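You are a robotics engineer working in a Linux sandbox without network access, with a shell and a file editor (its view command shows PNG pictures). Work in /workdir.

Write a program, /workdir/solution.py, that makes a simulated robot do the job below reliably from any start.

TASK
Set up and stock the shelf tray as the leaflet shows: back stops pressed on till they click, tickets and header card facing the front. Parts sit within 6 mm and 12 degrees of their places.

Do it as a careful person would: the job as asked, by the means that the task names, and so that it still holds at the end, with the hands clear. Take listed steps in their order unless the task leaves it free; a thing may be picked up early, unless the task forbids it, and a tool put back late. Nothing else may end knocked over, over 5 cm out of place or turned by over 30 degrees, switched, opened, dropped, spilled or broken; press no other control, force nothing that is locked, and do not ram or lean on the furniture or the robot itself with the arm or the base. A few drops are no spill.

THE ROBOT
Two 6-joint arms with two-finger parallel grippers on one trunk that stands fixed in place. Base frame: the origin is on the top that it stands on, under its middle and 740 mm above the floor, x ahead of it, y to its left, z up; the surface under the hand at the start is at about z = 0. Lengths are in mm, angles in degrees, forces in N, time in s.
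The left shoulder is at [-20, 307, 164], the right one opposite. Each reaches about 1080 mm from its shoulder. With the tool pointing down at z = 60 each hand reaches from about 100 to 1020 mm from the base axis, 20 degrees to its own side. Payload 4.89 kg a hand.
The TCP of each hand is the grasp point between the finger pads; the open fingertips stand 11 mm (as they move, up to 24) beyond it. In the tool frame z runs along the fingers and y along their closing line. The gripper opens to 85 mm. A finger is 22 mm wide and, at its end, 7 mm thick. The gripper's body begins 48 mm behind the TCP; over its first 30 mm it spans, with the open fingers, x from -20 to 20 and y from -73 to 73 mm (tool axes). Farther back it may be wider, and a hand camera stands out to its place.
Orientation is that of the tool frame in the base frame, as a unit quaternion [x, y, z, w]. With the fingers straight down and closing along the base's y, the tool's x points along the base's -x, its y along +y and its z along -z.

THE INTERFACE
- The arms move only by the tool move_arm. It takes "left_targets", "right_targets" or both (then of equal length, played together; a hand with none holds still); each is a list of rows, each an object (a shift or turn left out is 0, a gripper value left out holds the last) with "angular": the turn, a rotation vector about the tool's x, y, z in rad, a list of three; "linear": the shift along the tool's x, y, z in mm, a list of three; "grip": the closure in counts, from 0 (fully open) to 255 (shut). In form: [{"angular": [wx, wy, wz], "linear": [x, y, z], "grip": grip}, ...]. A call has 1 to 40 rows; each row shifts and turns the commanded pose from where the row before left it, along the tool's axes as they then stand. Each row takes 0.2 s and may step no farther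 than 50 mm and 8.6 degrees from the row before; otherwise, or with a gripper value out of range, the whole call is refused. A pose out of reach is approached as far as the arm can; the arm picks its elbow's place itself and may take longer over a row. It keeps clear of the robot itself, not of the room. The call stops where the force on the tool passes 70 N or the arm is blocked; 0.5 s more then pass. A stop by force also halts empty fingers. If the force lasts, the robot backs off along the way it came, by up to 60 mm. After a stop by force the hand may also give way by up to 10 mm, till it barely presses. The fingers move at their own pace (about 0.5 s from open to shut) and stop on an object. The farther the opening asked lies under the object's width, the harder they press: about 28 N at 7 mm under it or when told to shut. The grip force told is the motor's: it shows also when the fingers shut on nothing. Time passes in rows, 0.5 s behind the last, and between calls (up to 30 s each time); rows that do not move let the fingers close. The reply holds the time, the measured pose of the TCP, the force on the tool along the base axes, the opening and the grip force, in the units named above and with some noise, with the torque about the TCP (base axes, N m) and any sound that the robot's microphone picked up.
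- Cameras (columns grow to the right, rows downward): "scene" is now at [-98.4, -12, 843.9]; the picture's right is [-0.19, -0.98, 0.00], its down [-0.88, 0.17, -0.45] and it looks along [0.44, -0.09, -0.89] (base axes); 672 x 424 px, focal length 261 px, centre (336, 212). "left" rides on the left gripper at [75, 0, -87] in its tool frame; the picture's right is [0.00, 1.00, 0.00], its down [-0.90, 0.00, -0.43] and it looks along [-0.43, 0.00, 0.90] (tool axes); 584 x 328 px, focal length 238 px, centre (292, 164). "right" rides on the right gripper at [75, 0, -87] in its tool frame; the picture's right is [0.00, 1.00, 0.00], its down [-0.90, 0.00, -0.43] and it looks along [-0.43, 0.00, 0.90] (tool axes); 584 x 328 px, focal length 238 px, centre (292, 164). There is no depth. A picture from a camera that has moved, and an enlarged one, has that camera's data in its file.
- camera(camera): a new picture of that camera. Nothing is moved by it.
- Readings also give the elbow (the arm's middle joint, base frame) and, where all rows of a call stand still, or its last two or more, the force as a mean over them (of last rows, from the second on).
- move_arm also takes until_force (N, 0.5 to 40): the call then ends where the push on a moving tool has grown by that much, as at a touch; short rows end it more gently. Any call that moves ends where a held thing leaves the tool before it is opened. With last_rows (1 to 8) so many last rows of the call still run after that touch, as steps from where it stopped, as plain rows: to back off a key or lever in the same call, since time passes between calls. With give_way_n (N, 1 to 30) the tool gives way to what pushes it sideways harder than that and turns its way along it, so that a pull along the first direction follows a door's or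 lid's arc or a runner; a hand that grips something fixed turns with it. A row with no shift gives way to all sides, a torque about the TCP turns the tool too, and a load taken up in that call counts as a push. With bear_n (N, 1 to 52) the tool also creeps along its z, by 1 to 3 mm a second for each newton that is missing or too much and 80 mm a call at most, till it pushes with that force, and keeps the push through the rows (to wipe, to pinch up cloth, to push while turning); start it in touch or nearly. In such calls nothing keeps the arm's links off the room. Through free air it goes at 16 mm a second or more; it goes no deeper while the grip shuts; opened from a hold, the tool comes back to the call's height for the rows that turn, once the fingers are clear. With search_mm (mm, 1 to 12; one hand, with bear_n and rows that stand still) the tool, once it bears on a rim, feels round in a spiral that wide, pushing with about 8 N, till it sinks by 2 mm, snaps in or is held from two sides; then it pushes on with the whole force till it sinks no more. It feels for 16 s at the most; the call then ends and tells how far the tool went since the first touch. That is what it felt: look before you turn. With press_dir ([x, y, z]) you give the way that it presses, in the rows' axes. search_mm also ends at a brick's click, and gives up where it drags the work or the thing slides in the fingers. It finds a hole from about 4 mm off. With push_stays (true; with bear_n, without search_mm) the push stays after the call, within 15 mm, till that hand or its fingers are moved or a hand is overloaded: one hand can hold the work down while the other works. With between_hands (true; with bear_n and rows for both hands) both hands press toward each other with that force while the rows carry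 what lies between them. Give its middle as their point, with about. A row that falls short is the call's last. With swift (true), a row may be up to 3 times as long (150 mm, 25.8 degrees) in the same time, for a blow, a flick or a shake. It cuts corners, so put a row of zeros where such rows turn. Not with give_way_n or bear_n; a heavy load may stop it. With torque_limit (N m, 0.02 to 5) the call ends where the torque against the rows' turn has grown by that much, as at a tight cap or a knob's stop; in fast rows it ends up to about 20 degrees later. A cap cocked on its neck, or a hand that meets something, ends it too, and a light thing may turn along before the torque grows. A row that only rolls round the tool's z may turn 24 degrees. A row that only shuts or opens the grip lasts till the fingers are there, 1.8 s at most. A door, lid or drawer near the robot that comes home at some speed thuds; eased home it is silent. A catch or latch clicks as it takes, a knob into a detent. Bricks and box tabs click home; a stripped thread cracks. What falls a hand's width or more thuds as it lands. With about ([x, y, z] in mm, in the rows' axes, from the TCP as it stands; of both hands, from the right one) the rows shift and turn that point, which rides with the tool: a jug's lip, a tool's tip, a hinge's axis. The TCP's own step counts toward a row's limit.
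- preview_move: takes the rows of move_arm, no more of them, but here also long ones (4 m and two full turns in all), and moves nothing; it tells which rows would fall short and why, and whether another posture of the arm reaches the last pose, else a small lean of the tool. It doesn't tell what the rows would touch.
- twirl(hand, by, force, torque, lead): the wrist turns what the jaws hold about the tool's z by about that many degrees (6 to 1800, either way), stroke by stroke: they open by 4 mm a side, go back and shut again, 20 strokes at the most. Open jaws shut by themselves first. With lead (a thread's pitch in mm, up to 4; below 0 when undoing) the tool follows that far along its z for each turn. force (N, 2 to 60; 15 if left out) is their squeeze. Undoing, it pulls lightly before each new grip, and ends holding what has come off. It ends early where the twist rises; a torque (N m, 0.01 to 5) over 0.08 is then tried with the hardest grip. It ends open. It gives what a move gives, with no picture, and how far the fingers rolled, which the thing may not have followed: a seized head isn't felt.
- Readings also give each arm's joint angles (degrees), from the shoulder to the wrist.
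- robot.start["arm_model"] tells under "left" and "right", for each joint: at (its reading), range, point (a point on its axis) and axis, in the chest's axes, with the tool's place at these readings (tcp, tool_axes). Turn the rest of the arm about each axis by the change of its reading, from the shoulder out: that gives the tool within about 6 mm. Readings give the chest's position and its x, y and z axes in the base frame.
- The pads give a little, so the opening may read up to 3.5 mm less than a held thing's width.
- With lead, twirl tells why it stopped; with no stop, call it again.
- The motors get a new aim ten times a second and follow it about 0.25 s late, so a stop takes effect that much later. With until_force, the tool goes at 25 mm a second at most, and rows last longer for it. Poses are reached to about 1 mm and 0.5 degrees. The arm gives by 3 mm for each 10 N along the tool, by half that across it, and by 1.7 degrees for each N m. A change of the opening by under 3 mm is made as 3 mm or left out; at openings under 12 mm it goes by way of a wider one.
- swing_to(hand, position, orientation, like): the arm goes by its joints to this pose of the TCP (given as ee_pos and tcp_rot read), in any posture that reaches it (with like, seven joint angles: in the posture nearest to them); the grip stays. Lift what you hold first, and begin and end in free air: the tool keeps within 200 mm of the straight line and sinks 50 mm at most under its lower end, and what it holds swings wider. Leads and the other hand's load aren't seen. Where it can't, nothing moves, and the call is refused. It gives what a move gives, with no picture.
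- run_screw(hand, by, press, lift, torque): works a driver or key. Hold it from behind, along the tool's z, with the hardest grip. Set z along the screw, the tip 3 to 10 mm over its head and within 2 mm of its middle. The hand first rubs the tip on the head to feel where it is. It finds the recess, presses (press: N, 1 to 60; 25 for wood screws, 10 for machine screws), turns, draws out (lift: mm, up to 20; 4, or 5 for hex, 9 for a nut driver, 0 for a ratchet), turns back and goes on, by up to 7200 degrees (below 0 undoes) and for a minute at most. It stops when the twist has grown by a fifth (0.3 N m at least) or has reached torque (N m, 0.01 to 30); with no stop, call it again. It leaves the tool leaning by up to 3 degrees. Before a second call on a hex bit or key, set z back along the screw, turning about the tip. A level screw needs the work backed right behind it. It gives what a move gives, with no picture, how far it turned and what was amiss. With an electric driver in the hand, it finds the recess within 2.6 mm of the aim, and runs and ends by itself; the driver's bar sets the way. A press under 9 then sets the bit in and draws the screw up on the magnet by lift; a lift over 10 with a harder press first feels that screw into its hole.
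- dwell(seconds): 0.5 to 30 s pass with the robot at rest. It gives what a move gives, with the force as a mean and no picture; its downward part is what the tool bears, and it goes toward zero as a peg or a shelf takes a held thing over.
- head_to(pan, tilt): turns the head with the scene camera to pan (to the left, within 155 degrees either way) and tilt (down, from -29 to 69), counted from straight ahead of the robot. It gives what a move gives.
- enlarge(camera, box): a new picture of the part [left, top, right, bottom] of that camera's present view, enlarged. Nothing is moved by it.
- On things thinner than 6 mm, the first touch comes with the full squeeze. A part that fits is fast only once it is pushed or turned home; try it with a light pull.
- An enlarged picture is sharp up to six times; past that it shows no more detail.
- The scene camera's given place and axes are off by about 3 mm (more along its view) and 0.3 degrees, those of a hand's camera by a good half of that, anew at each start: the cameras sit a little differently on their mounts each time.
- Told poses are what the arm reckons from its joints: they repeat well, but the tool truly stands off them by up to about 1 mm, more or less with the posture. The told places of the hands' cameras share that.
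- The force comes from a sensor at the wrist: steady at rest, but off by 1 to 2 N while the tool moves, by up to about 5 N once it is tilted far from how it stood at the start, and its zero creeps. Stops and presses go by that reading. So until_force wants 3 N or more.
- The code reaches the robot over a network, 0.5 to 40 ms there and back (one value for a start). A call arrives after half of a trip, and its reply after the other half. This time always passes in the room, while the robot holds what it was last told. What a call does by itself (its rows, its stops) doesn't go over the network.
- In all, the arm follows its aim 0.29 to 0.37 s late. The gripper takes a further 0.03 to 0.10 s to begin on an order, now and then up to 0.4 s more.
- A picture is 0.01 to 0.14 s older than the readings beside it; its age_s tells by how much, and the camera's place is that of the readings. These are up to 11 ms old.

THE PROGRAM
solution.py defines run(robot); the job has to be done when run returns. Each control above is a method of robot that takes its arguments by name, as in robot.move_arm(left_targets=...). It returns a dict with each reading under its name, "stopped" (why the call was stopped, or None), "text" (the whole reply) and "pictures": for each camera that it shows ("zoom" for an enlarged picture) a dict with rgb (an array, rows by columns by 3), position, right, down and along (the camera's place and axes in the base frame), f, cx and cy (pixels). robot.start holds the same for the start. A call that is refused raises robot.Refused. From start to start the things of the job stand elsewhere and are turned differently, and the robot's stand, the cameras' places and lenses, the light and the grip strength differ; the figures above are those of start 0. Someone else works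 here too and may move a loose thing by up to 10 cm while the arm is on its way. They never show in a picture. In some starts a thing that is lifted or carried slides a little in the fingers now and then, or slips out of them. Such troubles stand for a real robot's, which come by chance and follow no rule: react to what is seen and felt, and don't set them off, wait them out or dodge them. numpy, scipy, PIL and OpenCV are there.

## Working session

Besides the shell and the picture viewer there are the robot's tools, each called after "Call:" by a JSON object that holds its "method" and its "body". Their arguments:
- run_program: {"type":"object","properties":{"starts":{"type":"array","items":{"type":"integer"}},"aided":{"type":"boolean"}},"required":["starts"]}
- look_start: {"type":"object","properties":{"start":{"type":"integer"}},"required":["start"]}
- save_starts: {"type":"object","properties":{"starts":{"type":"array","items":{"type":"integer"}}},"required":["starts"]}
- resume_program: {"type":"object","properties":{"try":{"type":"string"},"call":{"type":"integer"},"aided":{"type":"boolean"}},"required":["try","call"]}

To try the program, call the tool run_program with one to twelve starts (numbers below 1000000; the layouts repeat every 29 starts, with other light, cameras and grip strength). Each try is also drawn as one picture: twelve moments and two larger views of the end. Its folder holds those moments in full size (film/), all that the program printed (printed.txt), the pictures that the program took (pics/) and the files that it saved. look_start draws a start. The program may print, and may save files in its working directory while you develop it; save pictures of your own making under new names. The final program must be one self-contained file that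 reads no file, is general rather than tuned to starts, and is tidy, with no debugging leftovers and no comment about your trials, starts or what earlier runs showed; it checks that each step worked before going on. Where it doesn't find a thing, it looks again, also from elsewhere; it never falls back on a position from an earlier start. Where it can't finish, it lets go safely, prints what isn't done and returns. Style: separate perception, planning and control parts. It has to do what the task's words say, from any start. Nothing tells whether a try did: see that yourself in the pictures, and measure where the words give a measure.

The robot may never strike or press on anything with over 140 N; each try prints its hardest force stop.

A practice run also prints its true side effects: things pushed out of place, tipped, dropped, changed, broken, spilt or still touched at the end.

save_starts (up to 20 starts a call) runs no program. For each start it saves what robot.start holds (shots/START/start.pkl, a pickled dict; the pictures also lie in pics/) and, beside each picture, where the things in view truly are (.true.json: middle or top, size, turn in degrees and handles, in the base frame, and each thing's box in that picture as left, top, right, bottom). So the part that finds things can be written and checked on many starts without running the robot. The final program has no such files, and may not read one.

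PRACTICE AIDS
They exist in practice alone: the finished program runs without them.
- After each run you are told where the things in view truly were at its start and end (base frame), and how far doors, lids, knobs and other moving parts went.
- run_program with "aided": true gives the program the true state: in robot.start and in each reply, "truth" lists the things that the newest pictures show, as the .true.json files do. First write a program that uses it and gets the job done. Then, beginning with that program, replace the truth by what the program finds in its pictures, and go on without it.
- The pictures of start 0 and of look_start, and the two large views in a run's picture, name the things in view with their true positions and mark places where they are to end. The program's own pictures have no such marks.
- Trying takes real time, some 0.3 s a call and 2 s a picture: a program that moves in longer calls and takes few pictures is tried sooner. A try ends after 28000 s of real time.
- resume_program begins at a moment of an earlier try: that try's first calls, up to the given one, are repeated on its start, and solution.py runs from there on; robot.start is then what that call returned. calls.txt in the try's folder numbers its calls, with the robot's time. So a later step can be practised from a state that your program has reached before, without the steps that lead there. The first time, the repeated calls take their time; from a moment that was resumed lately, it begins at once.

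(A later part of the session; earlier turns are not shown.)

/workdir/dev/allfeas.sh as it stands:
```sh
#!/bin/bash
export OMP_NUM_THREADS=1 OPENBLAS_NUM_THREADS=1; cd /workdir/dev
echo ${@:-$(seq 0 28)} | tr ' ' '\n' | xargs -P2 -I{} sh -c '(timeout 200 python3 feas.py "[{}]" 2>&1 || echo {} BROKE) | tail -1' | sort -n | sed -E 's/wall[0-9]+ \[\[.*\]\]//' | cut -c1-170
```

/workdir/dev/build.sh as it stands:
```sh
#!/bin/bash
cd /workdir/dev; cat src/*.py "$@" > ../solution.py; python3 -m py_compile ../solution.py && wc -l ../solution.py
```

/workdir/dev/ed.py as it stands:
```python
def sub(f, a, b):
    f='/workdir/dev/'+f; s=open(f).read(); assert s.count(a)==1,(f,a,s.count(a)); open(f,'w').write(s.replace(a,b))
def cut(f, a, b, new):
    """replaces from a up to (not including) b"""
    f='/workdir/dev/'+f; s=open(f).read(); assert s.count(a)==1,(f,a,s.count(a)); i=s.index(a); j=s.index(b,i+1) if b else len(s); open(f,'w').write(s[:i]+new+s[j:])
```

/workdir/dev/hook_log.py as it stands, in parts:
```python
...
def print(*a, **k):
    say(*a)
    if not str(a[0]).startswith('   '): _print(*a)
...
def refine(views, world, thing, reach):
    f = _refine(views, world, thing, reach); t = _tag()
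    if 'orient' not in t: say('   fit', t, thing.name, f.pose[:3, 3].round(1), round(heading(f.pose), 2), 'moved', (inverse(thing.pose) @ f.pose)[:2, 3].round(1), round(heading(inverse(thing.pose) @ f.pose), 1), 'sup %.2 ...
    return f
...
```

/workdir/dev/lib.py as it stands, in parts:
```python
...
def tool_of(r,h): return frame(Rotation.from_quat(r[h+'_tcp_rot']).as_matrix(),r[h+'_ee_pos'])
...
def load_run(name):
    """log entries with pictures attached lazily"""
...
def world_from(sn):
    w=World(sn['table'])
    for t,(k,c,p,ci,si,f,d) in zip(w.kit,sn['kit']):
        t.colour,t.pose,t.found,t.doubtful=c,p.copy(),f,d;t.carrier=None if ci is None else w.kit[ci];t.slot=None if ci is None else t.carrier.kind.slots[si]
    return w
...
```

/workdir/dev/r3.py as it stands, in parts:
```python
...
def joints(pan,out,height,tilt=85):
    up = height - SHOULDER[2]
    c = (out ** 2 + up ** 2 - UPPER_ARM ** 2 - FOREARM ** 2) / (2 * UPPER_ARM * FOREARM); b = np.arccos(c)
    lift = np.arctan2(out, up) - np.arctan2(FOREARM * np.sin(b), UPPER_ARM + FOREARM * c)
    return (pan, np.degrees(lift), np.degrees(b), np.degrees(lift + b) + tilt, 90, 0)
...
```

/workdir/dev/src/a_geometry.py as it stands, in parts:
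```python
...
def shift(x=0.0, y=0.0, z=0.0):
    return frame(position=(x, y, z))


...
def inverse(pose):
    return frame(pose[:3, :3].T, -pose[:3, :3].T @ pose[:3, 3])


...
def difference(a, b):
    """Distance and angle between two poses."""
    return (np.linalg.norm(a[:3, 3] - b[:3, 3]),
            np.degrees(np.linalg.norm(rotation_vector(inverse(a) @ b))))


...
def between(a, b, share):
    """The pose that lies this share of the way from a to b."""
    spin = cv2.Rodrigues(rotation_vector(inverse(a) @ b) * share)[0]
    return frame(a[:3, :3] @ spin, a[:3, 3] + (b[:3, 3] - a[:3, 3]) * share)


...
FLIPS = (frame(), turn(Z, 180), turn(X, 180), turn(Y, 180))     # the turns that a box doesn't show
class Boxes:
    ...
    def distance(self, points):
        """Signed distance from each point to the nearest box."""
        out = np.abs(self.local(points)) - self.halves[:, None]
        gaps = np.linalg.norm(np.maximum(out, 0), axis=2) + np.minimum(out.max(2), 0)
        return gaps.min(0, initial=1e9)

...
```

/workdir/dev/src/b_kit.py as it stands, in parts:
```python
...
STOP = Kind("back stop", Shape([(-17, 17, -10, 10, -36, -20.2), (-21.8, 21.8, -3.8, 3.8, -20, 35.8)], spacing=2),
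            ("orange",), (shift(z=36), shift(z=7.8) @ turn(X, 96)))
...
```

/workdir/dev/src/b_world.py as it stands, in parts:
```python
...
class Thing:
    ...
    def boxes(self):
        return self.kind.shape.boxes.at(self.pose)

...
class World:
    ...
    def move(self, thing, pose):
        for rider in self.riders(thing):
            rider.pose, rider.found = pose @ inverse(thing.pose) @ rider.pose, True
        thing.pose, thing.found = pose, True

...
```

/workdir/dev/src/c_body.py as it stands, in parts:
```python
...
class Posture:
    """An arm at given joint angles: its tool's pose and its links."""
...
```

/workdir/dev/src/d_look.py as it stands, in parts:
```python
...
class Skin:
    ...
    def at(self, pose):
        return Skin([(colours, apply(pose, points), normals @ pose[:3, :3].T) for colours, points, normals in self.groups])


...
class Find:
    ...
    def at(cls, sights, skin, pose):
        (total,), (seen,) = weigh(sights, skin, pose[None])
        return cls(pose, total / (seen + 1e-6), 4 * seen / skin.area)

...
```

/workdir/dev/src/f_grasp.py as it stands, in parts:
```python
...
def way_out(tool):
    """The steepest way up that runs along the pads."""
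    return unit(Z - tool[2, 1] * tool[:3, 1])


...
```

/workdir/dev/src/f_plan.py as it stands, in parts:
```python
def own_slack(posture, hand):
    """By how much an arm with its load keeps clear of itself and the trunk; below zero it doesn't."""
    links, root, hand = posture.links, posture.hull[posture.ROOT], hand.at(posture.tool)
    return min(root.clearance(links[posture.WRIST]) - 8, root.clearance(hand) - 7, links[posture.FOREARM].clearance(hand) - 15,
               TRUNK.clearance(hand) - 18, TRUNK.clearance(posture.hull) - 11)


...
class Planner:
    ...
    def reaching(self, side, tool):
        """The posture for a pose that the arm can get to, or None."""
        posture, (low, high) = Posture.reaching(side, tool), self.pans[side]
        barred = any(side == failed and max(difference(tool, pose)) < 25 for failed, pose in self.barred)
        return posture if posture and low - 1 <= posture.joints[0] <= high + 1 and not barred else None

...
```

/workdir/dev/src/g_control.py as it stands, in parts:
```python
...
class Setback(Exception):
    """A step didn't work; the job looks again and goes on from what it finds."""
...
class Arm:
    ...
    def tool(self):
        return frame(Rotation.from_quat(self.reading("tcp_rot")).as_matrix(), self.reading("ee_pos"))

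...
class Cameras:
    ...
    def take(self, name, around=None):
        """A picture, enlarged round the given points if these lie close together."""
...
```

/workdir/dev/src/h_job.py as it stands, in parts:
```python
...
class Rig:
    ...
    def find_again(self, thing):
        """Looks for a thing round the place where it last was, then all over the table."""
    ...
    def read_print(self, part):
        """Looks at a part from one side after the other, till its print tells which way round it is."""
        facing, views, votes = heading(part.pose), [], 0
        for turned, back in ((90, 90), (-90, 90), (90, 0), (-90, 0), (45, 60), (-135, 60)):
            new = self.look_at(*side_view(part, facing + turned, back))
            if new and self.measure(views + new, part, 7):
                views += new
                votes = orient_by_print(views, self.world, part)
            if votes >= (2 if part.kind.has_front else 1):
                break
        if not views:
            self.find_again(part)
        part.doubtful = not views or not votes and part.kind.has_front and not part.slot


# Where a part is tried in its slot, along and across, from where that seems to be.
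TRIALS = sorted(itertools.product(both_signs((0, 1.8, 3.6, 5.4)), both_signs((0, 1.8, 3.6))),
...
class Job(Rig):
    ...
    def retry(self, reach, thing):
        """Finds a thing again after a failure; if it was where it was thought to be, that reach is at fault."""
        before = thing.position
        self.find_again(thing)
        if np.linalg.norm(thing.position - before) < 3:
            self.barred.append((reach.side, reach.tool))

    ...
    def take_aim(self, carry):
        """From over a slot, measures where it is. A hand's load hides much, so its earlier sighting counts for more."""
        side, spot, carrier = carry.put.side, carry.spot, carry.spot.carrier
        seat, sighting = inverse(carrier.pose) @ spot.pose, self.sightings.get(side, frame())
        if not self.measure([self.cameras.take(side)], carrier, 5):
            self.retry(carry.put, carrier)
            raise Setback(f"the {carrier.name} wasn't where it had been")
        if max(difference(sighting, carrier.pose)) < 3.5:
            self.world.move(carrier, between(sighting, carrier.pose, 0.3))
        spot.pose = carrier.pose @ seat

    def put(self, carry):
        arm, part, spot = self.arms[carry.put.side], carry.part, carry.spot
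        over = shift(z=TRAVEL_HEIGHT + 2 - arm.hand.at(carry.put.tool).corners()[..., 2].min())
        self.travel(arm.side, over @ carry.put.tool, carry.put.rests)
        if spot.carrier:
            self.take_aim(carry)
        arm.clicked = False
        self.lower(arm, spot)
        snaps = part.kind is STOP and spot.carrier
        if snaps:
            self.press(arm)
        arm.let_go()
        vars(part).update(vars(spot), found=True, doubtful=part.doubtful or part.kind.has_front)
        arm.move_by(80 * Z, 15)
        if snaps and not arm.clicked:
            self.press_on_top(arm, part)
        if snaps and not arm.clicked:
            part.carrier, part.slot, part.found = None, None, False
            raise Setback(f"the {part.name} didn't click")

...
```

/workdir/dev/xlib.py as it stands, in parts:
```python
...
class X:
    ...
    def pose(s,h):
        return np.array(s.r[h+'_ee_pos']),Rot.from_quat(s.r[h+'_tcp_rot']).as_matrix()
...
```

```bash
cd /workdir/dev; cat > /tmp/e1.py <<'EOF'
import sys; sys.path.insert(0,'/workdir/dev')
from ed import *
cut('src/h_job.py','''        side, spot, carrier = carry.put.side, carry.spot, carry.spot.carrier
''','''    def put(self, carry):''','''        side, spot, carrier, world = carry.put.side, carry.spot, carry.spot.carrier, self.world
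        seat, views = inverse(carrier.pose) @ spot.pose, [self.cameras.take(side)]
        fit = refine(views, world, carrier, 5)
        if fit.support < 0.3:
            self.retry(carry.put, carrier)
            raise Setback(f"the {carrier.name} wasn't where it had been")
        if carrier is world.plate and side in self.sightings:
            world.move(carrier, self.sightings[side])
            unmoved = refine(views, world, carrier, 1.5)
            if unmoved.support > fit.support - 0.08:
                fit.pose = between(carrier.pose, unmoved.pose, 0.3)
        world.move(carrier, fit.pose)
        spot.pose = carrier.pose @ seat

''')
sub('src/h_job.py','''        if not views:
            self.find_again(part)
''','''        if not views:
            self.find_again(part)
        elif part.carrier is self.world.plate:
            seats = (part.carrier.pose @ part.slot.seat @ flip for flip in FLIPS)
            part.pose = min(seats, key=lambda seat: difference(seat, part.pose)[1])
''')
EOF
python3 /tmp/e1.py; ./build.sh hook_log.py; time ./allfeas.sh
```

```text
2496 ../solution.py
0  r2r3l12>r2 r3r3r3r2 l3 r5>r6>r3l4l4 l21>l6l12>l6l17>l5 l8+ 29s
1  lH18l11>l2l12>l2 l3r3l3l2 l2 r2l2r3 r4l4l4 r2 20s
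2  l2l2r3 l3l3l3r2 l1 r2r3 l4l4l8 r2 11s
3  l2l2rH17 r3r3r3r2 l2 l14>l16>r2r2l4 r3r3r3 r2 13s
4  l2l12>l2 l3l3l3l1 r1 r2r2l3 l2r2l4 r2 10s
5  l2l11>l2 l3r4r4r4 l2 r2r2r3 l3l4l4 r2 13s
6  l2l2l12>l2 l4r4r4r4 r2 r7>l2r3l3 r3r4r4 r2 13s
7  l2l2l2 r3r3r3r2 r2 r2r2 l8r10>r2r9>r2 r2 14s
8  l2l2r15>l2 l8l2l3l2 l2 l2l2r2 r3r3l3 l2 18s
9  r2r3l11>l2 l3l3l3r2 l1 r2r2l2  r2 9s
10  l22>l12>l2l12>l2l12>l2 l3l2l15l10 l2 l8>l2l3r2 r3l4l5 r2 40s
11  l2r4l18>l2 l3l2l3l2 r2 r10>r2r2l2 l3l3r3 r2 13s
12  r2r2r2 r3r3r3r2 r2 r8>r2r2r3 r4r6l6 r2 10s
13  l2l12>l2lH16 l5l4l5l3 l2 l2r3l3 l2r2l3 l2 16s
14   l3l3l3l1 r1 l2l3r8 r2l2r3 l1 9s
15  l2l4l12>l2 l3l3l3l2 l2 l11>l2l3r3 r3l6l6 r2 12s
16  l2r3l18>l2 l3l3l3l2 r2 l2r2r3 r2l4l5 r2 12s
17  l2r3lH18 l3l3l3l2 r2 r2r3 r4r4l6 r2 12s
18  l2l2l12>l2 l3l3l3l2 l1 r2l2l2 r2l4l8 r2 15s
19  l2l5l12>l2 l3l3l4l3 l2 r2l2l3 r3r4r4 l3 15s
20  l12>l2 l3l3l3l2 l2 r2r2r3 r3r3r3 l2 13s
21  l2l2l12>l2 l3l3l3l2 l2 l2l2r3 r2l2l3 l2 10s
22  l2l12>l2l12>l2 l3l2r4r3 r1 r2r3r3 r2r2l4 r2 17s
23  l11>l2lH16 l3l2l3l2 l2 r2l3r3 l3r3l4 r2 15s
24  l2l2 r3l3l3l2 r2 r2l2r2 l3l4l4 r2 11s
25  r2r3lH16 l3r3r3r2 l2 r2r2r3  r2 8s
26  l2lH17 l3l3l3l4 l2 l9>l3r3r3 l3l3r5 l2 15s
27  l2l2l12>l2 l3l2l3l2 r2 r2r2r2 r3l4l24>r16 r2 31s
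28  l2l12>l2l12>l2 l6r3r3r2 l2 r2r2 r3r3l5 r2 16s
real	3m50.681s
user	7m34.538s
sys	0m2.206s
```

Call:
{"method": "run_program", "body": {"starts": [87,90,92,94,99,103,110,114,84,97], "aided": true}}

```text
start 87: the program ran to its end; ended at 1514 s after 508 calls; force stops 0; side effects: none; picture: runs/033_start87/film.png
truly, at the start (base frame, mm): shelf tray plate middle [157.0, -218.0, 18.0], turned -24.0 degrees; lane divider middle [316.0, -29.0, 36.0], turned -3.0 degrees; lane divider middle [318.0, 5.0, 36.0], turned -3.0 degrees; lane divider middle [320.0, 39.0, 36.0], turned -3.0 degrees; lane divider middle [322.0, 73.0, 36.0], turned -3.0 degrees; front fence middle [492.0, -194.0, 26.0], turned -92.0 degrees; header card middle [484.0, -461.0, 73.0], turned -96.0 degrees; mini liner carton middle [652.0, -464.0, 44.0], turned -58.0 degrees; purple price ticket middle [244.0, -597.0, 24.0], turned -102.0 degrees; cotton swab carton middle [386.0, -596.0, 44.0], turned -171.0 degrees; green price ticket middle [274.0, -451.0, 24.0], turned -102.0 degrees; fabric plaster carton middle [391.0, -483.0, 44.0], turned 39.0 degrees; red price ticket middle [259.0, -524.0, 24.0], turned -102.0 degrees; back stop middle [212.0, 74.0, 36.0], turned -88.0 degrees; back stop middle [368.0, 233.0, 36.0], turned -69.0 degrees; back stop middle [480.0, 139.0, 8.0], turned 132.0 degrees
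truly, at the end (base frame, mm): shelf tray plate middle [157.0, -218.0, 18.0], turned -24.0 degrees; lane divider middle [58.0, -165.0, 40.0], turned 66.0 degrees; lane divider middle [126.0, -195.0, 40.0], turned 66.0 degrees; lane divider middle [194.0, -225.0, 40.0], turned 66.0 degrees; lane divider middle [262.0, -255.0, 40.0], turned 66.0 degrees; front fence middle [131.0, -275.0, 30.0], turned -24.0 degrees; header card middle [191.0, -142.0, 77.0], turned -24.0 degrees; mini liner carton middle [75.0, -218.0, 56.0], turned -24.0 degrees; purple price ticket middle [54.0, -267.0, 28.0], turned -24.0 degrees; cotton swab carton middle [145.0, -248.0, 56.0], turned 156.0 degrees; green price ticket middle [122.0, -296.0, 28.0], turned -24.0 degrees; fabric plaster carton middle [211.0, -277.0, 56.0], turned -24.0 degrees; red price ticket middle [190.0, -327.0, 28.0], turned -23.0 degrees; back stop middle [157.0, -218.0, 48.0], turned 156.0 degrees; back stop middle [89.0, -188.0, 48.0], turned -24.0 degrees; back stop middle [224.0, -248.0, 48.0], turned -24.0 degrees
Setback: the green carton slipped out of the fingers.
The tray is set up and stocked.

start 90: the program ran to its end; ended at 1112 s after 399 calls; force stops 0; side effects: none; picture: runs/033_start90/film.png
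truly, at the start (base frame, mm): shelf tray plate middle [257.0, -105.0, 18.0], turned -49.0 degrees; lane divider middle [301.0, 105.0, 36.0], turned -1.0 degrees; lane divider middle [302.0, 139.0, 36.0], turned -1.0 degrees; lane divider middle [302.0, 173.0, 36.0], turned -1.0 degrees; lane divider middle [302.0, 207.0, 36.0], turned -1.0 degrees; front fence middle [482.0, -55.0, 26.0], turned -101.0 degrees; header card middle [525.0, -422.0, 73.0], turned -99.0 degrees; mini liner carton middle [187.0, -494.0, 44.0], turned -66.0 degrees; purple price ticket middle [266.0, -508.0, 24.0], turned -94.0 degrees; cotton swab carton middle [391.0, -554.0, 44.0], turned -155.0 degrees; green price ticket middle [277.0, -358.0, 24.0], turned -94.0 degrees; fabric plaster carton middle [170.0, -321.0, 44.0], turned -147.0 degrees; red price ticket middle [272.0, -433.0, 24.0], turned -94.0 degrees; back stop middle [95.0, 148.0, 8.0], turned -164.0 degrees; back stop middle [422.0, 179.0, 36.0], turned -103.0 degrees; back stop middle [418.0, 284.0, 36.0], turned -71.0 degrees
truly, at the end (base frame, mm): shelf tray plate middle [257.0, -105.0, 18.0], turned -49.0 degrees; lane divider middle [190.0, -16.0, 40.0], turned 42.0 degrees; lane divider middle [238.0, -72.0, 40.0], turned 41.0 degrees; lane divider middle [288.0, -127.0, 40.0], turned 41.0 degrees; lane divider middle [336.0, -182.0, 40.0], turned 41.0 degrees; front fence middle [210.0, -146.0, 30.0], turned -49.0 degrees; header card middle [319.0, -49.0, 77.0], turned -49.0 degrees; mini liner carton middle [180.0, -71.0, 56.0], turned -49.0 degrees; purple price ticket middle [143.0, -106.0, 28.0], turned -48.0 degrees; cotton swab carton middle [231.0, -126.0, 56.0], turned 132.0 degrees; green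 price ticket middle [192.0, -161.0, 28.0], turned -49.0 degrees; fabric plaster carton middle [280.0, -182.0, 56.0], turned -49.0 degrees; red price ticket middle [241.0, -217.0, 28.0], turned -49.0 degrees; back stop middle [306.0, -160.0, 48.0], turned -49.0 degrees; back stop middle [257.0, -105.0, 48.0], turned -49.0 degrees; back stop middle [208.0, -49.0, 48.0], turned -49.0 degrees
The tray is set up and stocked.

start 92: the program ran to its end; ended at 1053 s after 370 calls; force stops 0; side effects: none; picture: runs/033_start92/film.png
truly, at the start (base frame, mm): shelf tray plate middle [284.0, 66.0, 18.0], turned 174.0 degrees; lane divider middle [244.0, 267.0, 36.0], turned 26.0 degrees; lane divider middle [229.0, 297.0, 36.0], turned 26.0 degrees; lane divider middle [214.0, 328.0, 36.0], turned 26.0 degrees; lane divider middle [199.0, 358.0, 36.0], turned 26.0 degrees; front fence middle [488.0, 151.0, 26.0], turned -93.0 degrees; header card middle [622.0, -156.0, 73.0], turned -101.0 degrees; mini liner carton middle [507.0, -195.0, 44.0], turned 134.0 degrees; purple price ticket middle [144.0, -254.0, 24.0], turned -74.0 degrees; cotton swab carton middle [307.0, -347.0, 44.0], turned -87.0 degrees; green price ticket middle [104.0, -109.0, 24.0], turned -74.0 degrees; fabric plaster carton middle [373.0, -117.0, 44.0], turned -141.0 degrees; red price ticket middle [124.0, -182.0, 24.0], turned -74.0 degrees; back stop middle [255.0, 475.0, 36.0], turned -94.0 degrees; back stop middle [356.0, 390.0, 36.0], turned -68.0 degrees; back stop middle [554.0, 488.0, 8.0], turned 149.0 degrees
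truly, at the end (base frame, mm): shelf tray plate middle [284.0, 66.0, 18.0], turned 174.0 degrees; lane divider middle [394.0, 47.0, 40.0], turned 84.0 degrees; lane divider middle [320.0, 54.0, 40.0], turned 84.0 degrees; lane divider middle [247.0, 62.0, 40.0], turned 84.0 degrees; lane divider middle [173.0, 71.0, 40.0], turned -96.0 degrees; front fence middle [291.0, 128.0, 30.0], turned -7.0 degrees; header card middle [275.0, -15.0, 77.0], turned 174.0 degrees; mini liner carton middle [362.0, 92.0, 56.0], turned 174.0 degrees; purple price ticket middle [367.0, 143.0, 28.0], turned 174.0 degrees; cotton swab carton middle [288.0, 100.0, 56.0], turned -6.0 degrees; green price ticket middle [293.0, 152.0, 28.0], turned 174.0 degrees; fabric plaster carton middle [215.0, 108.0, 56.0], turned 173.0 degrees; red price ticket middle [220.0, 160.0, 28.0], turned 173.0 degrees; back stop middle [284.0, 66.0, 48.0], turned -6.0 degrees; back stop middle [358.0, 58.0, 48.0], turned -6.0 degrees; back stop middle [210.0, 74.0, 48.0], turned 173.0 degrees
The tray is set up and stocked.

start 94: the program ran to its end; ended at 1087 s after 365 calls; force stops 0; side effects: none; picture: runs/033_start94/film.png
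truly, at the start (base frame, mm): shelf tray plate middle [285.0, -96.0, 18.0], turned 13.0 degrees; lane divider middle [402.0, 100.0, 36.0], turned 20.0 degrees; lane divider middle [390.0, 132.0, 36.0], turned 20.0 degrees; lane divider middle [379.0, 164.0, 36.0], turned 20.0 degrees; lane divider middle [367.0, 196.0, 36.0], turned 20.0 degrees; front fence middle [494.0, -117.0, 26.0], turned -97.0 degrees; header card middle [498.0, -439.0, 73.0], turned -96.0 degrees; mini liner carton middle [360.0, -422.0, 44.0], turned 161.0 degrees; cotton swab carton middle [351.0, -544.0, 44.0], turned -86.0 degrees; green price ticket middle [235.0, -354.0, 24.0], turned -109.0 degrees; fabric plaster carton middle [321.0, -328.0, 44.0], turned 122.0 degrees; red price ticket middle [211.0, -425.0, 24.0], turned -109.0 degrees; back stop middle [172.0, 237.0, 36.0], turned -121.0 degrees; back stop middle [255.0, 270.0, 36.0], turned -67.0 degrees; back stop middle [434.0, 316.0, 36.0], turned -93.0 degrees; shelf tray leaflet middle [663.0, -89.0, 133.0], turned -85.0 degrees
truly, at the end (base frame, mm): shelf tray plate middle [285.0, -96.0, 18.0], turned 13.0 degrees; lane divider middle [175.0, -113.0, 40.0], turned 103.0 degrees; lane divider middle [246.0, -96.0, 40.0], turned 103.0 degrees; lane divider middle [319.0, -80.0, 40.0], turned 103.0 degrees; lane divider middle [392.0, -63.0, 40.0], turned 103.0 degrees; front fence middle [298.0, -157.0, 30.0], turned -167.0 degrees; header card middle [266.0, -15.0, 77.0], turned 13.0 degrees; mini liner carton middle [220.0, -144.0, 56.0], turned -167.0 degrees; purple price ticket middle [232.0, -196.0, 28.0], turned 13.0 degrees; cotton swab carton middle [292.0, -128.0, 56.0], turned 13.0 degrees; green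 price ticket middle [305.0, -180.0, 28.0], turned 13.0 degrees; fabric plaster carton middle [364.0, -112.0, 56.0], turned -167.0 degrees; red price ticket middle [376.0, -164.0, 28.0], turned 13.0 degrees; back stop middle [213.0, -113.0, 48.0], turned -167.0 degrees; back stop middle [285.0, -96.0, 48.0], turned 13.0 degrees; back stop middle [357.0, -80.0, 48.0], turned -167.0 degrees
The tray is set up and stocked.

start 99: the program ran to its end; ended at 1171 s after 405 calls; force stops 0; side effects: none; picture: runs/033_start99/film.png
truly, at the start (base frame, mm): shelf tray plate middle [250.0, -204.0, 18.0], turned 119.0 degrees; lane divider middle [278.0, 18.0, 36.0], turned 6.0 degrees; lane divider middle [275.0, 52.0, 36.0], turned 6.0 degrees; lane divider middle [271.0, 85.0, 36.0], turned 6.0 degrees; lane divider middle [267.0, 119.0, 36.0], turned 6.0 degrees; front fence middle [457.0, -279.0, 26.0], turned -94.0 degrees; header card middle [571.0, -476.0, 73.0], turned -109.0 degrees; mini liner carton middle [421.0, -560.0, 44.0], turned -180.0 degrees; purple price ticket middle [278.0, -587.0, 24.0], turned -91.0 degrees; cotton swab carton middle [405.0, -653.0, 44.0], turned -131.0 degrees; green price ticket middle [281.0, -437.0, 24.0], turned -91.0 degrees; fabric plaster carton middle [117.0, -601.0, 44.0], turned 125.0 degrees; red price ticket middle [279.0, -512.0, 24.0], turned -91.0 degrees; back stop middle [147.0, 71.0, 36.0], turned -130.0 degrees; back stop middle [259.0, 211.0, 36.0], turned -121.0 degrees; back stop middle [440.0, 125.0, 36.0], turned -45.0 degrees
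truly, at the end (base frame, mm): shelf tray plate middle [249.0, -204.0, 18.0], turned 118.0 degrees; lane divider middle [296.0, -305.0, 40.0], turned 28.0 degrees; lane divider middle [260.0, -240.0, 40.0], turned 29.0 degrees; lane divider middle [225.0, -175.0, 40.0], turned 29.0 degrees; lane divider middle [190.0, -110.0, 40.0], turned 29.0 degrees; front fence middle [304.0, -175.0, 30.0], turned -62.0 degrees; header card middle [177.0, -243.0, 77.0], turned 118.0 degrees; mini liner carton middle [314.0, -256.0, 56.0], turned 119.0 degrees; purple price ticket middle [360.0, -228.0, 28.0], turned 118.0 degrees; cotton swab carton middle [277.0, -188.0, 56.0], turned -61.0 degrees; green price ticket middle [325.0, -163.0, 28.0], turned 118.0 degrees; fabric plaster carton middle [243.0, -124.0, 56.0], turned 118.0 degrees; red price ticket middle [289.0, -98.0, 28.0], turned 118.0 degrees; back stop middle [214.0, -139.0, 48.0], turned -61.0 degrees; back stop middle [249.0, -204.0, 48.0], turned -61.0 degrees; back stop middle [285.0, -269.0, 48.0], turned -62.0 degrees
The tray is set up and stocked.

start 103: the program ran to its end; ended at 401 s after 120 calls; force stops 1, the hardest at 70 N; side effects: none; picture: runs/033_start103/film.png
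truly, at the start (base frame, mm): shelf tray plate middle [328.0, 0.0, 18.0], turned -90.0 degrees; lane divider middle [331.0, 202.0, 36.0], turned 1.0 degrees; lane divider middle [331.0, 236.0, 36.0], turned 1.0 degrees; lane divider middle [330.0, 270.0, 36.0], turned 1.0 degrees; lane divider middle [330.0, 304.0, 36.0], turned 1.0 degrees; front fence middle [477.0, -6.0, 26.0], turned -94.0 degrees; header card middle [588.0, -272.0, 73.0], turned -83.0 degrees; mini liner carton middle [125.0, -112.0, 44.0], turned -112.0 degrees; cotton swab carton middle [445.0, -369.0, 44.0], turned -15.0 degrees; green price ticket middle [257.0, -249.0, 24.0], turned -92.0 degrees; fabric plaster carton middle [383.0, -218.0, 44.0], turned 101.0 degrees; red price ticket middle [254.0, -324.0, 24.0], turned -92.0 degrees; back stop middle [191.0, 320.0, 36.0], turned -80.0 degrees; back stop middle [372.0, 407.0, 36.0], turned -47.0 degrees; shelf tray leaflet middle [631.0, 173.0, 133.0], turned -87.0 degrees; card holder middle [588.0, -272.0, 20.0], turned -83.0 degrees
truly, at the end (base frame, mm): shelf tray plate middle [328.0, 0.0, 18.0], turned -90.0 degrees; lane divider middle [331.0, 202.0, 36.0], turned 1.0 degrees; lane divider middle [331.0, 236.0, 36.0], turned 1.0 degrees; lane divider middle [330.0, 270.0, 36.0], turned 1.0 degrees; lane divider middle [330.0, 304.0, 36.0], turned 1.0 degrees; front fence middle [477.0, -6.0, 26.0], turned -94.0 degrees; header card middle [588.0, -272.0, 73.0], turned -83.0 degrees; mini liner carton middle [125.0, -112.0, 44.0], turned -112.0 degrees; purple price ticket middle [251.0, -399.0, 24.0], turned -92.0 degrees; cotton swab carton middle [445.0, -369.0, 44.0], turned -15.0 degrees; green price ticket middle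 [257.0, -249.0, 24.0], turned -92.0 degrees; fabric plaster carton middle [383.0, -218.0, 44.0], turned 101.0 degrees; red price ticket middle [254.0, -324.0, 24.0], turned -92.0 degrees; back stop middle [450.0, 489.0, 36.0], turned 0.0 degrees; back stop middle [328.0, 0.0, 48.0], turned -90.0 degrees; back stop middle [328.0, 74.0, 48.0], turned -90.0 degrees
Setback: the left arm didn't get through: stopped in row 3 (left hand): the force on the tool passed its limit at 70 N (the readings are from after the stop); the commanded pose is now the measured one.
Setback: there is no way for the left arm.
Setback: there is no way for the left arm.
Setback: there is no way for the left arm.
Setback: there is no way for the left arm.
Setback: there is no way for the left arm.
Setback: there is no way for the left arm.
Setback: there is no way for the left arm.
Setback: there is no way for the left arm.
Setback: there is no way for the left arm.
Setback: there is no way for the left arm.
Setback: there is no way for the left arm.
Setback: there is no way for the left arm.
Setback: there is no way for the left arm.
Setback: there is no way for the left arm.
Setback: the back stop slipped out of the fingers.
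Not in place: back stop, divider, divider, divider, divider, fence, purple carton, green carton, red carton, purple ticket, green ticket, red ticket, header card

start 110: the program ran to its end; ended at 1172 s after 409 calls; force stops 0; side effects: none; picture: runs/033_start110/film.png
truly, at the start (base frame, mm): shelf tray plate middle [229.0, 104.0, 18.0], turned -175.0 degrees; lane divider middle [285.0, 248.0, 36.0], turned 0.0 degrees; lane divider middle [285.0, 282.0, 36.0], turned 0.0 degrees; lane divider middle [285.0, 316.0, 36.0], turned 0.0 degrees; lane divider middle [285.0, 350.0, 36.0], turned 0.0 degrees; front fence middle [422.0, -5.0, 26.0], turned -86.0 degrees; header card middle [433.0, -259.0, 73.0], turned -91.0 degrees; mini liner carton middle [637.0, -181.0, 44.0], turned 116.0 degrees; purple price ticket middle [220.0, -238.0, 24.0], turned -75.0 degrees; cotton swab carton middle [329.0, -342.0, 44.0], turned 131.0 degrees; green price ticket middle [180.0, -93.0, 24.0], turned -75.0 degrees; fabric plaster carton middle [341.0, -74.0, 44.0], turned -112.0 degrees; red price ticket middle [200.0, -166.0, 24.0], turned -75.0 degrees; back stop middle [210.0, 429.0, 8.0], turned -155.0 degrees; back stop middle [371.0, 440.0, 8.0], turned 168.0 degrees; back stop middle [503.0, 421.0, 8.0], turned -46.0 degrees
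truly, at the end (base frame, mm): shelf tray plate middle [229.0, 104.0, 18.0], turned -175.0 degrees; lane divider middle [267.0, 99.0, 40.0], turned -85.0 degrees; lane divider middle [341.0, 107.0, 40.0], turned -85.0 degrees; lane divider middle [193.0, 93.0, 40.0], turned -85.0 degrees; lane divider middle [119.0, 86.0, 40.0], turned -85.0 degrees; front fence middle [223.0, 166.0, 30.0], turned 5.0 degrees; header card middle [237.0, 21.0, 77.0], turned -175.0 degrees; mini liner carton middle [301.0, 143.0, 56.0], turned 5.0 degrees; purple price ticket middle [295.0, 196.0, 28.0], turned -175.0 degrees; cotton swab carton middle [227.0, 137.0, 56.0], turned -175.0 degrees; green price ticket middle [221.0, 189.0, 28.0], turned -175.0 degrees; fabric plaster carton middle [152.0, 129.0, 56.0], turned -175.0 degrees; red price ticket middle [148.0, 182.0, 28.0], turned -175.0 degrees; back stop middle [229.0, 104.0, 48.0], turned 5.0 degrees; back stop middle [303.0, 111.0, 48.0], turned -175.0 degrees; back stop middle [155.0, 97.0, 48.0], turned -175.0 degrees
The tray is set up and stocked.

start 114: the program ran to its end; ended at 863 s after 312 calls; force stops 0; side effects: none; picture: runs/033_start114/film.png
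truly, at the start (base frame, mm): shelf tray plate middle [228.0, -12.0, 18.0], turned -156.0 degrees; lane divider middle [290.0, 215.0, 36.0], turned 0.0 degrees; lane divider middle [289.0, 249.0, 36.0], turned 0.0 degrees; lane divider middle [289.0, 283.0, 36.0], turned 0.0 degrees; lane divider middle [289.0, 317.0, 36.0], turned 0.0 degrees; front fence middle [459.0, -49.0, 26.0], turned -89.0 degrees; header card middle [483.0, -309.0, 73.0], turned -94.0 degrees; mini liner carton middle [332.0, -276.0, 44.0], turned 12.0 degrees; cotton swab carton middle [290.0, -433.0, 44.0], turned -123.0 degrees; green price ticket middle [212.0, -227.0, 24.0], turned -99.0 degrees; fabric plaster carton middle [583.0, -270.0, 44.0], turned -162.0 degrees; back stop middle [201.0, 376.0, 36.0], turned -102.0 degrees; back stop middle [286.0, 386.0, 36.0], turned -116.0 degrees; back stop middle [400.0, 351.0, 36.0], turned -104.0 degrees; shelf tray leaflet middle [637.0, 71.0, 133.0], turned -87.0 degrees; fence holder middle [459.0, -49.0, 10.0], turned -89.0 degrees
truly, at the end (base frame, mm): shelf tray plate middle [228.0, -12.0, 18.0], turned -156.0 degrees; lane divider middle [130.0, -64.0, 40.0], turned -66.0 degrees; lane divider middle [198.0, -35.0, 40.0], turned -66.0 degrees; lane divider middle [333.0, 26.0, 40.0], turned -66.0 degrees; lane divider middle [266.0, -5.0, 40.0], turned -66.0 degrees; front fence middle [203.0, 45.0, 30.0], turned -156.0 degrees; header card middle [483.0, -309.0, 73.0], turned -94.0 degrees; mini liner carton middle [282.0, 48.0, 56.0], turned 24.0 degrees; purple price ticket middle [261.0, 96.0, 28.0], turned -156.0 degrees; cotton swab carton middle [215.0, 18.0, 56.0], turned -156.0 degrees; green price ticket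 middle [193.0, 66.0, 28.0], turned -156.0 degrees; fabric plaster carton middle [146.0, -11.0, 56.0], turned -156.0 degrees; red price ticket middle [200.0, -301.0, 24.0], turned -99.0 degrees; back stop middle [160.0, -42.0, 48.0], turned -156.0 degrees; back stop middle [296.0, 18.0, 48.0], turned -156.0 degrees; back stop middle [228.0, -12.0, 48.0], turned -156.0 degrees
Not in place: red ticket, header card

start 84: the program ran to its end; ended at 1208 s after 424 calls; force stops 0; side effects: none; picture: runs/033_start84/film.png
truly, at the start (base frame, mm): shelf tray plate middle [222.0, 199.0, 18.0], turned 147.0 degrees; lane divider middle [313.0, 399.0, 36.0], turned 0.0 degrees; lane divider middle [313.0, 433.0, 36.0], turned 0.0 degrees; lane divider middle [313.0, 467.0, 36.0], turned 0.0 degrees; lane divider middle [313.0, 501.0, 36.0], turned 0.0 degrees; front fence middle [458.0, 188.0, 26.0], turned -90.0 degrees; header card middle [528.0, -74.0, 73.0], turned -88.0 degrees; mini liner carton middle [192.0, -180.0, 44.0], turned -133.0 degrees; purple price ticket middle [278.0, -203.0, 24.0], turned -94.0 degrees; cotton swab carton middle [431.0, -90.0, 44.0], turned -111.0 degrees; green price ticket middle [289.0, -53.0, 24.0], turned -94.0 degrees; fabric plaster carton middle [104.0, -8.0, 44.0], turned 128.0 degrees; red price ticket middle [284.0, -128.0, 24.0], turned -94.0 degrees; back stop middle [201.0, 613.0, 8.0], turned -152.0 degrees; back stop middle [304.0, 633.0, 36.0], turned -110.0 degrees; back stop middle [466.0, 515.0, 8.0], turned -70.0 degrees
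truly, at the end (base frame, mm): shelf tray plate middle [222.0, 199.0, 18.0], turned 147.0 degrees; lane divider middle [311.0, 131.0, 40.0], turned 57.0 degrees; lane divider middle [249.0, 172.0, 40.0], turned 57.0 degrees; lane divider middle [187.0, 212.0, 40.0], turned 57.0 degrees; lane divider middle [125.0, 252.0, 40.0], turned -123.0 degrees; front fence middle [256.0, 251.0, 30.0], turned -33.0 degrees; header card middle [176.0, 129.0, 77.0], turned 147.0 degrees; mini liner carton middle [303.0, 186.0, 56.0], turned -33.0 degrees; purple price ticket middle [331.0, 230.0, 28.0], turned 147.0 degrees; cotton swab carton middle [240.0, 227.0, 56.0], turned -33.0 degrees; green price ticket middle [268.0, 271.0, 28.0], turned 147.0 degrees; fabric plaster carton middle [177.0, 268.0, 56.0], turned 147.0 degrees; back stop middle [160.0, 239.0, 48.0], turned -33.0 degrees; back stop middle [284.0, 159.0, 48.0], turned 147.0 degrees; back stop middle [222.0, 199.0, 48.0], turned 147.0 degrees; fence holder middle [459.0, 188.0, 10.0], turned -90.0 degrees
Setback: the right arm didn't get through: it fell short.
The tray is set up and stocked.

start 97: the program ran to its end; ended at 1237 s after 424 calls; force stops 0; side effects: none; picture: runs/033_start97/film.png
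truly, at the start (base frame, mm): shelf tray plate middle [240.0, 16.0, 18.0], turned -3.0 degrees; lane divider middle [178.0, 183.0, 36.0], turned 21.0 degrees; lane divider middle [166.0, 215.0, 36.0], turned 21.0 degrees; lane divider middle [154.0, 247.0, 36.0], turned 21.0 degrees; lane divider middle [141.0, 278.0, 36.0], turned 21.0 degrees; front fence middle [434.0, -10.0, 26.0], turned -88.0 degrees; header card middle [435.0, -275.0, 73.0], turned -79.0 degrees; mini liner carton middle [28.0, -113.0, 44.0], turned -98.0 degrees; cotton swab carton middle [-3.0, -235.0, 44.0], turned -178.0 degrees; green price ticket middle [240.0, -193.0, 24.0], turned -102.0 degrees; fabric plaster carton middle [318.0, -264.0, 44.0], turned 23.0 degrees; red price ticket middle [224.0, -266.0, 24.0], turned -102.0 degrees; back stop middle [219.0, 386.0, 8.0], turned -179.0 degrees; back stop middle [391.0, 271.0, 8.0], turned 175.0 degrees; back stop middle [417.0, 365.0, 8.0], turned 169.0 degrees; ticket card box middle [673.0, -600.0, 38.0], turned -86.0 degrees
truly, at the end (base frame, mm): shelf tray plate middle [240.0, 16.0, 18.0], turned -3.0 degrees; lane divider middle [203.0, 26.0, 40.0], turned -93.0 degrees; lane divider middle [129.0, 30.0, 40.0], turned -93.0 degrees; lane divider middle [277.0, 22.0, 40.0], turned -93.0 degrees; lane divider middle [351.0, 18.0, 40.0], turned -93.0 degrees; front fence middle [236.0, -46.0, 30.0], turned -3.0 degrees; header card middle [244.0, 99.0, 77.0], turned -3.0 degrees; mini liner carton middle [165.0, -13.0, 56.0], turned -3.0 degrees; purple price ticket middle [161.0, -66.0, 28.0], turned -3.0 degrees; cotton swab carton middle [238.0, -17.0, 56.0], turned 177.0 degrees; green price ticket middle [235.0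, -69.0, 28.0], turned -3.0 degrees; fabric plaster carton middle [312.0, -22.0, 56.0], turned -3.0 degrees; red price ticket middle [310.0, -74.0, 28.0], turned -3.0 degrees; back stop middle [314.0, 12.0, 48.0], turned -3.0 degrees; back stop middle [166.0, 20.0, 48.0], turned 177.0 degrees; back stop middle [240.0, 16.0, 48.0], turned 177.0 degrees
Setback: the left arm didn't get through: it fell short.
The tray is set up and stocked.
```

```bash
cd /workdir/runs; n=$(grep -n "Setback" 033_start103/trace.txt | head -1 | cut -d: -f1); sed -n "$((n-16)),$((n+6))p" 033_start103/trace.txt | cut -c1-230; echo ...; tail -12 033_start103/trace.txt | cut -c1-230; echo; grep -n "CARRY\|Setback" 033_start114/trace.txt | tail -6 | cut -c1-200; tail -5 033_start114/trace.txt | cut -c1-200; for s in 84 97; do grep -B3 -A3 "Setback" 033_start$s/trace.txt | cut -c1-170; done
```

```text
   short 1.5 [0.4 0.2] [-0.2 -0.1 -0.3]
#81 t268 r feel<press<put<carry_out [328.0, 0.3, 79.5] F[-5.8, -6.0, 32.1] T[-0.23, 0.24, 0.0] g8.1/27.0  heard: snap
#82 t268 r press<put<carry_out [328.0, 0.3, 79.5] F[-5.7, -6.3, 32.3] T[-0.18, 0.25, 0.01] g8.1/26.6  
#83 t270 r set_gap<let_go<put<carry_out [327.9, 0.2, 79.4] F[0.5, 0.3, 1.0] T[-0.04, 0.07, 0.01] g14.1/0.0  
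#84 t273 r move_by<put<carry_out [327.6, -0.1, 146.8] F[0.2, 0.1, 0.1] T[-0.01, 0.01, 0.01] g14.1/0.1  
== CARRY (after #84) back stop left left cost 18.1 from [124. 333.  36.] to [450. 490.  36.] 0 None grasp [  0. -12.  28.] [ 0.    0.87 -0.5 ] 43.6
#85 t279 r travel<pick<carry_out [199.6, -126.8, 686.0] F[0.9, 0.0, -0.1] T[0.0, 0.13, 0.01] g14.1/0.0  
#86 t284 l travel<pick<carry_out [192.3, 275.7, 108.9] F[-2.4, -0.5, 1.0] T[-0.08, -0.19, -0.17] g57.4/0.0  
   fit size_up<pick<carry_out back stop [124.4 332.7  36. ] 48.61 moved [-0.1 -0.8] -0.8 sup 0.61 177 [0.1  0.14 0.7 ]
   fit measure<size_up<pick<carry_out back stop [124.4 332.7  36. ] 48.61 moved [-0.1 -0.8] -0.8 sup 0.61 177 [0.1  0.14 0.7 ]
   presence size_up<pick<carry_out back stop 1.00/0.65
#89 t289 l feel<grip<pick<carry_out [136.5, 323.2, 66.1] F[-2.5, -0.8, 0.5] T[-0.02, -0.14, -0.23] g57.4/0.1  
#90 t290 l set_gap<take_hold<grip<pick<carry_out [136.6, 323.1, 66.3] F[-2.5, -0.8, 1.3] T[-0.07, -0.18, -0.23] g44.0/18.2  
#91 t293 l move_by<pick<carry_out [134.5, 324.1, 91.7] F[-3.4, 1.1, -21.3] T[-0.24, -0.4, -0.26] g44.0/14.4  
#92 t294 l travel<put<carry_out [134.9, 324.1, 106.2] F[-3.2, -0.5, -0.2] T[0.0, -0.18, -0.26] g44.0/14.6 stopped in row 3 (left hand): the force on the tool passed its limit at 70 N (the readings are from after the  stops so far:
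#93 t295 l retrace<travel<put<carry_out [133.9, 324.0, 91.3] F[-2.0, -1.4, 1.2] T[-0.04, -0.22, -0.24] g44.0/14.1  stops so far: 1, the hardest at 70 N
Setback: the left arm didn't get through: stopped in row 3 (left hand): the force on the tool passed its limit at 70 N (the readings are from after the stop); the commanded pose is now the measured one.
== CARRY (after #93) back stop left left cost 14.3 from [123. 334.  61.] to [390. 550.  36.] 60 None grasp [  0. -12.  28.] [ 0.    0.87 -0.5 ] 43.6
Setback: there is no way for the left arm.
== CARRY (after #93) back stop left left cost 13.9 from [123. 334.  61.] to [150.  40.  36.] 60 None grasp [  0. -12.  28.] [ 0.    0.87 -0.5 ] 43.6
Setback: there is no way for the left arm.
== CARRY (after #93) back stop left left cost 14.2 from [123. 334.  61.] to [150.  40.  36.] 120 None grasp [  0. -12.  28.] [ 0.    0.87 -0.5 ] 43.6
Setback: there is no way for the left arm.
...
#111 t375 l feel<grip<pick<carry_out [166.6, 279.0, 36.5] F[-2.8, -0.7, 0.5] T[0.03, -0.28, -0.2] g55.9/0.1  stops so far: 1, the hardest at 70 N
#112 t378 l feel<grip<pick<carry_out [166.9, 278.7, 22.5] F[-2.7, -0.6, 0.2] T[0.04, -0.24, -0.18] g55.9/0.0  stops so far: 1, the hardest at 70 N
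#113 t378 l grip<pick<carry_out [166.8, 278.8, 26.5] F[-2.5, -0.6, 0.6] T[0.0, -0.24, -0.17] g55.9/0.2  stops so far: 1, the hardest at 70 N
#114 t380 l set_gap<take_hold<grip<pick<carry_out [166.7, 278.7, 26.5] F[-2.4, -0.8, 0.9] T[-0.01, -0.26, -0.17] g44.0/17.4  stops so far: 1, the hardest at 70 N
#115 t382 l move_by<pick<carry_out [166.3, 278.5, 56.5] F[-2.0, -1.0, 0.3] T[0.05, -0.21, -0.19] g44.0/18.1  stops so far: 1, the hardest at 70 N
#116 t390 l travel<put<carry_out [449.9, 471.9, 144.5] F[-1.5, 1.7, 0.5] T[-0.26, -0.06, -0.12] g44.0/18.0  stops so far: 1, the hardest at 70 N
#117 t395 l feel<touch<touch<lower<put<carry_out [449.8, 471.5, 54.5] F[-2.0, 1.2, 0.6] T[-0.21, -0.1, -0.2] g44.0/17.1  stops so far: 1, the hardest at 70 N
#118 t398 l feel<touch<touch<lower<put<carry_out [449.8, 469.8, 43.2] F[-1.9, 1.9, 1.6] T[-0.32, -0.13, -0.19] g44.0/17.7 TOUCH14 stops so far: 1, the hardest at 70 N
   short 0.9 [0.2 0.7] [-0.1 -0.   0.1]
#119 t399 l set_gap<let_go<put<carry_out [449.7, 469.8, 43.2] F[-2.1, 2.3, 1.5] T[-0.37, -0.1, -0.2] g49.2/0.0  stops so far: 1, the hardest at 70 N
#120 t401 l move_by<put<carry_out [449.4, 469.5, 123.3] F[-1.5, 1.5, 0.6] T[-0.21, -0.04, -0.16] g49.2/0.0  stops so far: 1, the hardest at 70 N
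Not in place: back stop, divider, divider, divider, divider, fence, purple carton, green carton, red carton, purple ticket, green ticket, red ticket, header card

255:== CARRY (after #203) red carton right right cost 2.1 from [ 583. -270.   44.] to [146.5 -12.   56. ] 24 plate grasp [ 0.  0. 52.] [ 0.  0. -1.] 42.0
272:== CARRY (after #215) purple carton right right cost 2.1 from [ 332. -277.   44.] to [281.9  48.5  56. ] 24 plate grasp [ 0.  0. 52.] [ 0.  0. -1.] 42.0
288:== CARRY (after #227) green carton right right cost 2.3 from [ 292. -432.   44.] to [214.3  18.2  56. ] -156 plate grasp [ 0.  0. 52.] [ 0.  0. -1.] 42.0
336:== CARRY (after #262) green ticket right right cost 2.9 from [ 212. -226.   24.] to [192.7  66.4  28. ] -156 plate grasp [ 0.  0. 21.] [ 0.  0. -1.] 50.0
366:== CARRY (after #283) purple ticket left left cost 9.2 from [ 187. -376.   24.] to [288.7 317.4  24. ] -180 divider holder grasp [ 0.  2. 21.] [ 0.   -0.17 -0.98] 50.0
386:== CARRY (after #298) purple ticket left left cost 2.6 from [289. 317.  24.] to [260.4  96.5  28. ] -156 plate grasp [ 0.  0. 21.] [ 0.  0. -1.] 50.0
#310 t861 l move_by<put<carry_out [260.9, 96.9, 128.8] F[0.6, 0.1, 0.6] T[-0.02, 0.08, 0.02] g55.9/0.0  
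#311 t863 l travel<look_from<look_at<read_print<prepare [205.2, 220.9, 165.4] F[0.2, -0.3, 0.1] T[0.02, 0.03, 0.03] g85.2/0.0  
   fit measure<read_print<prepare purple ticket [260.9  96.2  28. ] -155.94 moved [0.1 0.7] 0.1 sup 0.62 80 [0.16 0.19 0.76]
   print purple ticket 1 votes 2 head -156 up 1.00
Not in place: red ticket, header card
== CARRY (after #92) back stop left left cost 13.1 from [199. 613.   8.] to [300. 720.  36.] -120 None grasp [ 0. 19.  6.] [ 0.   -0.78 -0.63] 43.6
#93 t307 r travel<pick<carry_out [167.4, 166.7, 463.7] F[0.1, -0.6, -0.1] T[0.12, 0.01, 0.0] g14.0/0.1  
#94 t309 r retrace<travel<pick<carry_out [221.6, 199.1, 367.9] F[-0.2, 0.0, 0.7] T[0.03, -0.01, 0.02] g14.0/0.0  
Setback: the right arm didn't get through: it fell short.
== CARRY (after #94) back stop left left cost 13.1 from [199. 613.   8.] to [300. 720.  36.] -120 None grasp [ 0. 19.  6.] [ 0.   -0.78 -0.63] 43.6
#95 t318 r travel<pick<carry_out [-20.4, -104.0, 687.2] F[0.3, -0.1, 0.4] T[0.04, 0.07, 0.02] g14.0/0.0  
#96 t324 l travel<pick<carry_out [194.7, 620.4, 117.0] F[-2.2, 1.3, 1.5] T[0.05, -0.19, 0.17] g56.0/0.1  
#188 t567 l travel<look_from<face_views<pick<carry_out [198.1, 356.0, 260.4] F[-0.1, 0.0, 0.2] T[0.0, -0.02, -0.01] g85.0/0.1  
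#190 t569 l travel<pick<carry_out [169.5, 350.8, 223.7] F[1.0, 0.4, 1.2] T[-0.11, 0.06, 0.03] g85.0/0.1  
#191 t570 l retrace<travel<pick<carry_out [199.3, 356.4, 260.3] F[0.0, 0.5, 0.3] T[-0.06, -0.01, -0.01] g85.0/0.1  
Setback: the left arm didn't get through: it fell short.
   calibrated 0 None
== CARRY (after #191) divider left left cost 10.0 from [141. 279.  35.] to [351.6  18.4  39.5] 87 plate grasp [28.  0. 24.] [-0.87  0.   -0.5 ] 4.0
#192 t575 l travel<look_from<face_views<pick<carry_out [198.7, 355.7, 260.6] F[-0.2, -0.4, 1.1] T[0.05, -0.02, 0.01] g85.0/0.1  
```

```bash
cd /workdir/dev; sed -n 1,140p src/f_grasp.py | grep -n "def way_out" -A8; cat > /tmp/t3.py <<'EOF'
import sys; sys.path.insert(0,'/workdir/dev')
from lib import *
R=load_run('033_start103')
e=[e for e in R['log'] if e['n']==90][0]; st=e['state']; tool=tool_of(st,'left'); print(st['left_joint angles'])
w=world_from([p for p in R['pics'] if p['n']<90][-1]['world'])
part=min((t for t in w.things if t.kind is STOP),key=lambda t:np.linalg.norm(t.position-tool[:3,3]))
print(part.pose.round(2), way_out(tool))
load=part.kind.shape.boxes.at(inverse(tool)@part.pose)
for up in (0,10,20,25,30,40,50,70,90,104,130):
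    p=Posture.reaching('left',shift(z=up)@tool); b=load.at(p.tool)
    d=b.distance(p.links.centres)-p.links.radii; h=b.distance(p.hull.centres)-p.hull.radii
    print(up,p.joints.round(),'links',d.argmin(),d.min().round(1),'hull',h.argmin(),h.min().round(1),'own',round(own_slack(p,load),1))
EOF
python3 /tmp/t3.py; grep "^92\|^91" ../runs/033_start103/calls.txt | cut -c1-200; ls ../runs/033_start103/pics | tail -22 | head -12
```

```text
34:def way_out(tool):
35-    """The steepest way up that runs along the pads."""
36-    return unit(Z - tool[2, 1] * tool[:3, 1])
37-
38-
39-def along(way, distance):
40-    return shift(*(way * distance))
41-
42-
[21.6, 2.6, 0.0, 141.1, 85.3, 107.3, -10.1]
[[  0.65  -0.76   0.   123.87]
 [  0.76   0.65   0.   333.29]
 [  0.     0.     1.    36.  ]
 [  0.     0.     0.     1.  ]] [-0.00276906 -0.00312665  0.99999128]
0 [ 22.   3. 141.  85. 107. -10.] links 0 33.2 hull 0 24.2 own 17.2
10 [ 22.   1. 140.  83. 107. -10.] links 0 33.2 hull 0 24.2 own 17.2
20 [ 22.  -1. 140.  81. 107. -10.] links 0 33.4 hull 0 24.4 own 17.4
25 [ 22.  -1. 139.  80. 107. -10.] links 0 33.8 hull 0 24.8 own 17.8
30 [ 22.  -2. 139.  78. 107. -10.] links 1 33.8 hull 1 24.8 own 17.8
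40 [ 22.  -4. 138.  76. 107. -10.] links 1 33.2 hull 1 24.2 own 17.2
50 [ 22.  -5. 138.  74. 107. -10.] links 6 31.2 hull 10 23.9 own 16.9
70 [ 22.  -8. 136.  70. 107. -10.] links 6 23.8 hull 10 18.4 own 11.4
90 [ 22. -10. 134.  66. 107. -10.] links 6 20.9 hull 10 16.8 own 9.8
104 [ 22. -11. 133.  63. 107. -10.] links 6 20.8 hull 10 16.7 own 9.7
130 [ 22. -14. 130.  58. 107. -10.] links 6 18.4 hull 10 16.5 own 9.5
91 292.8 s move_arm
92 294.2 s move_arm
100_right.json
100_right.png
110_left.json
110_left.png
111_zoom.json
111_zoom.png
121_left.json
121_left.png
123_left.json
123_left.png
126_left.json
126_left.png
```

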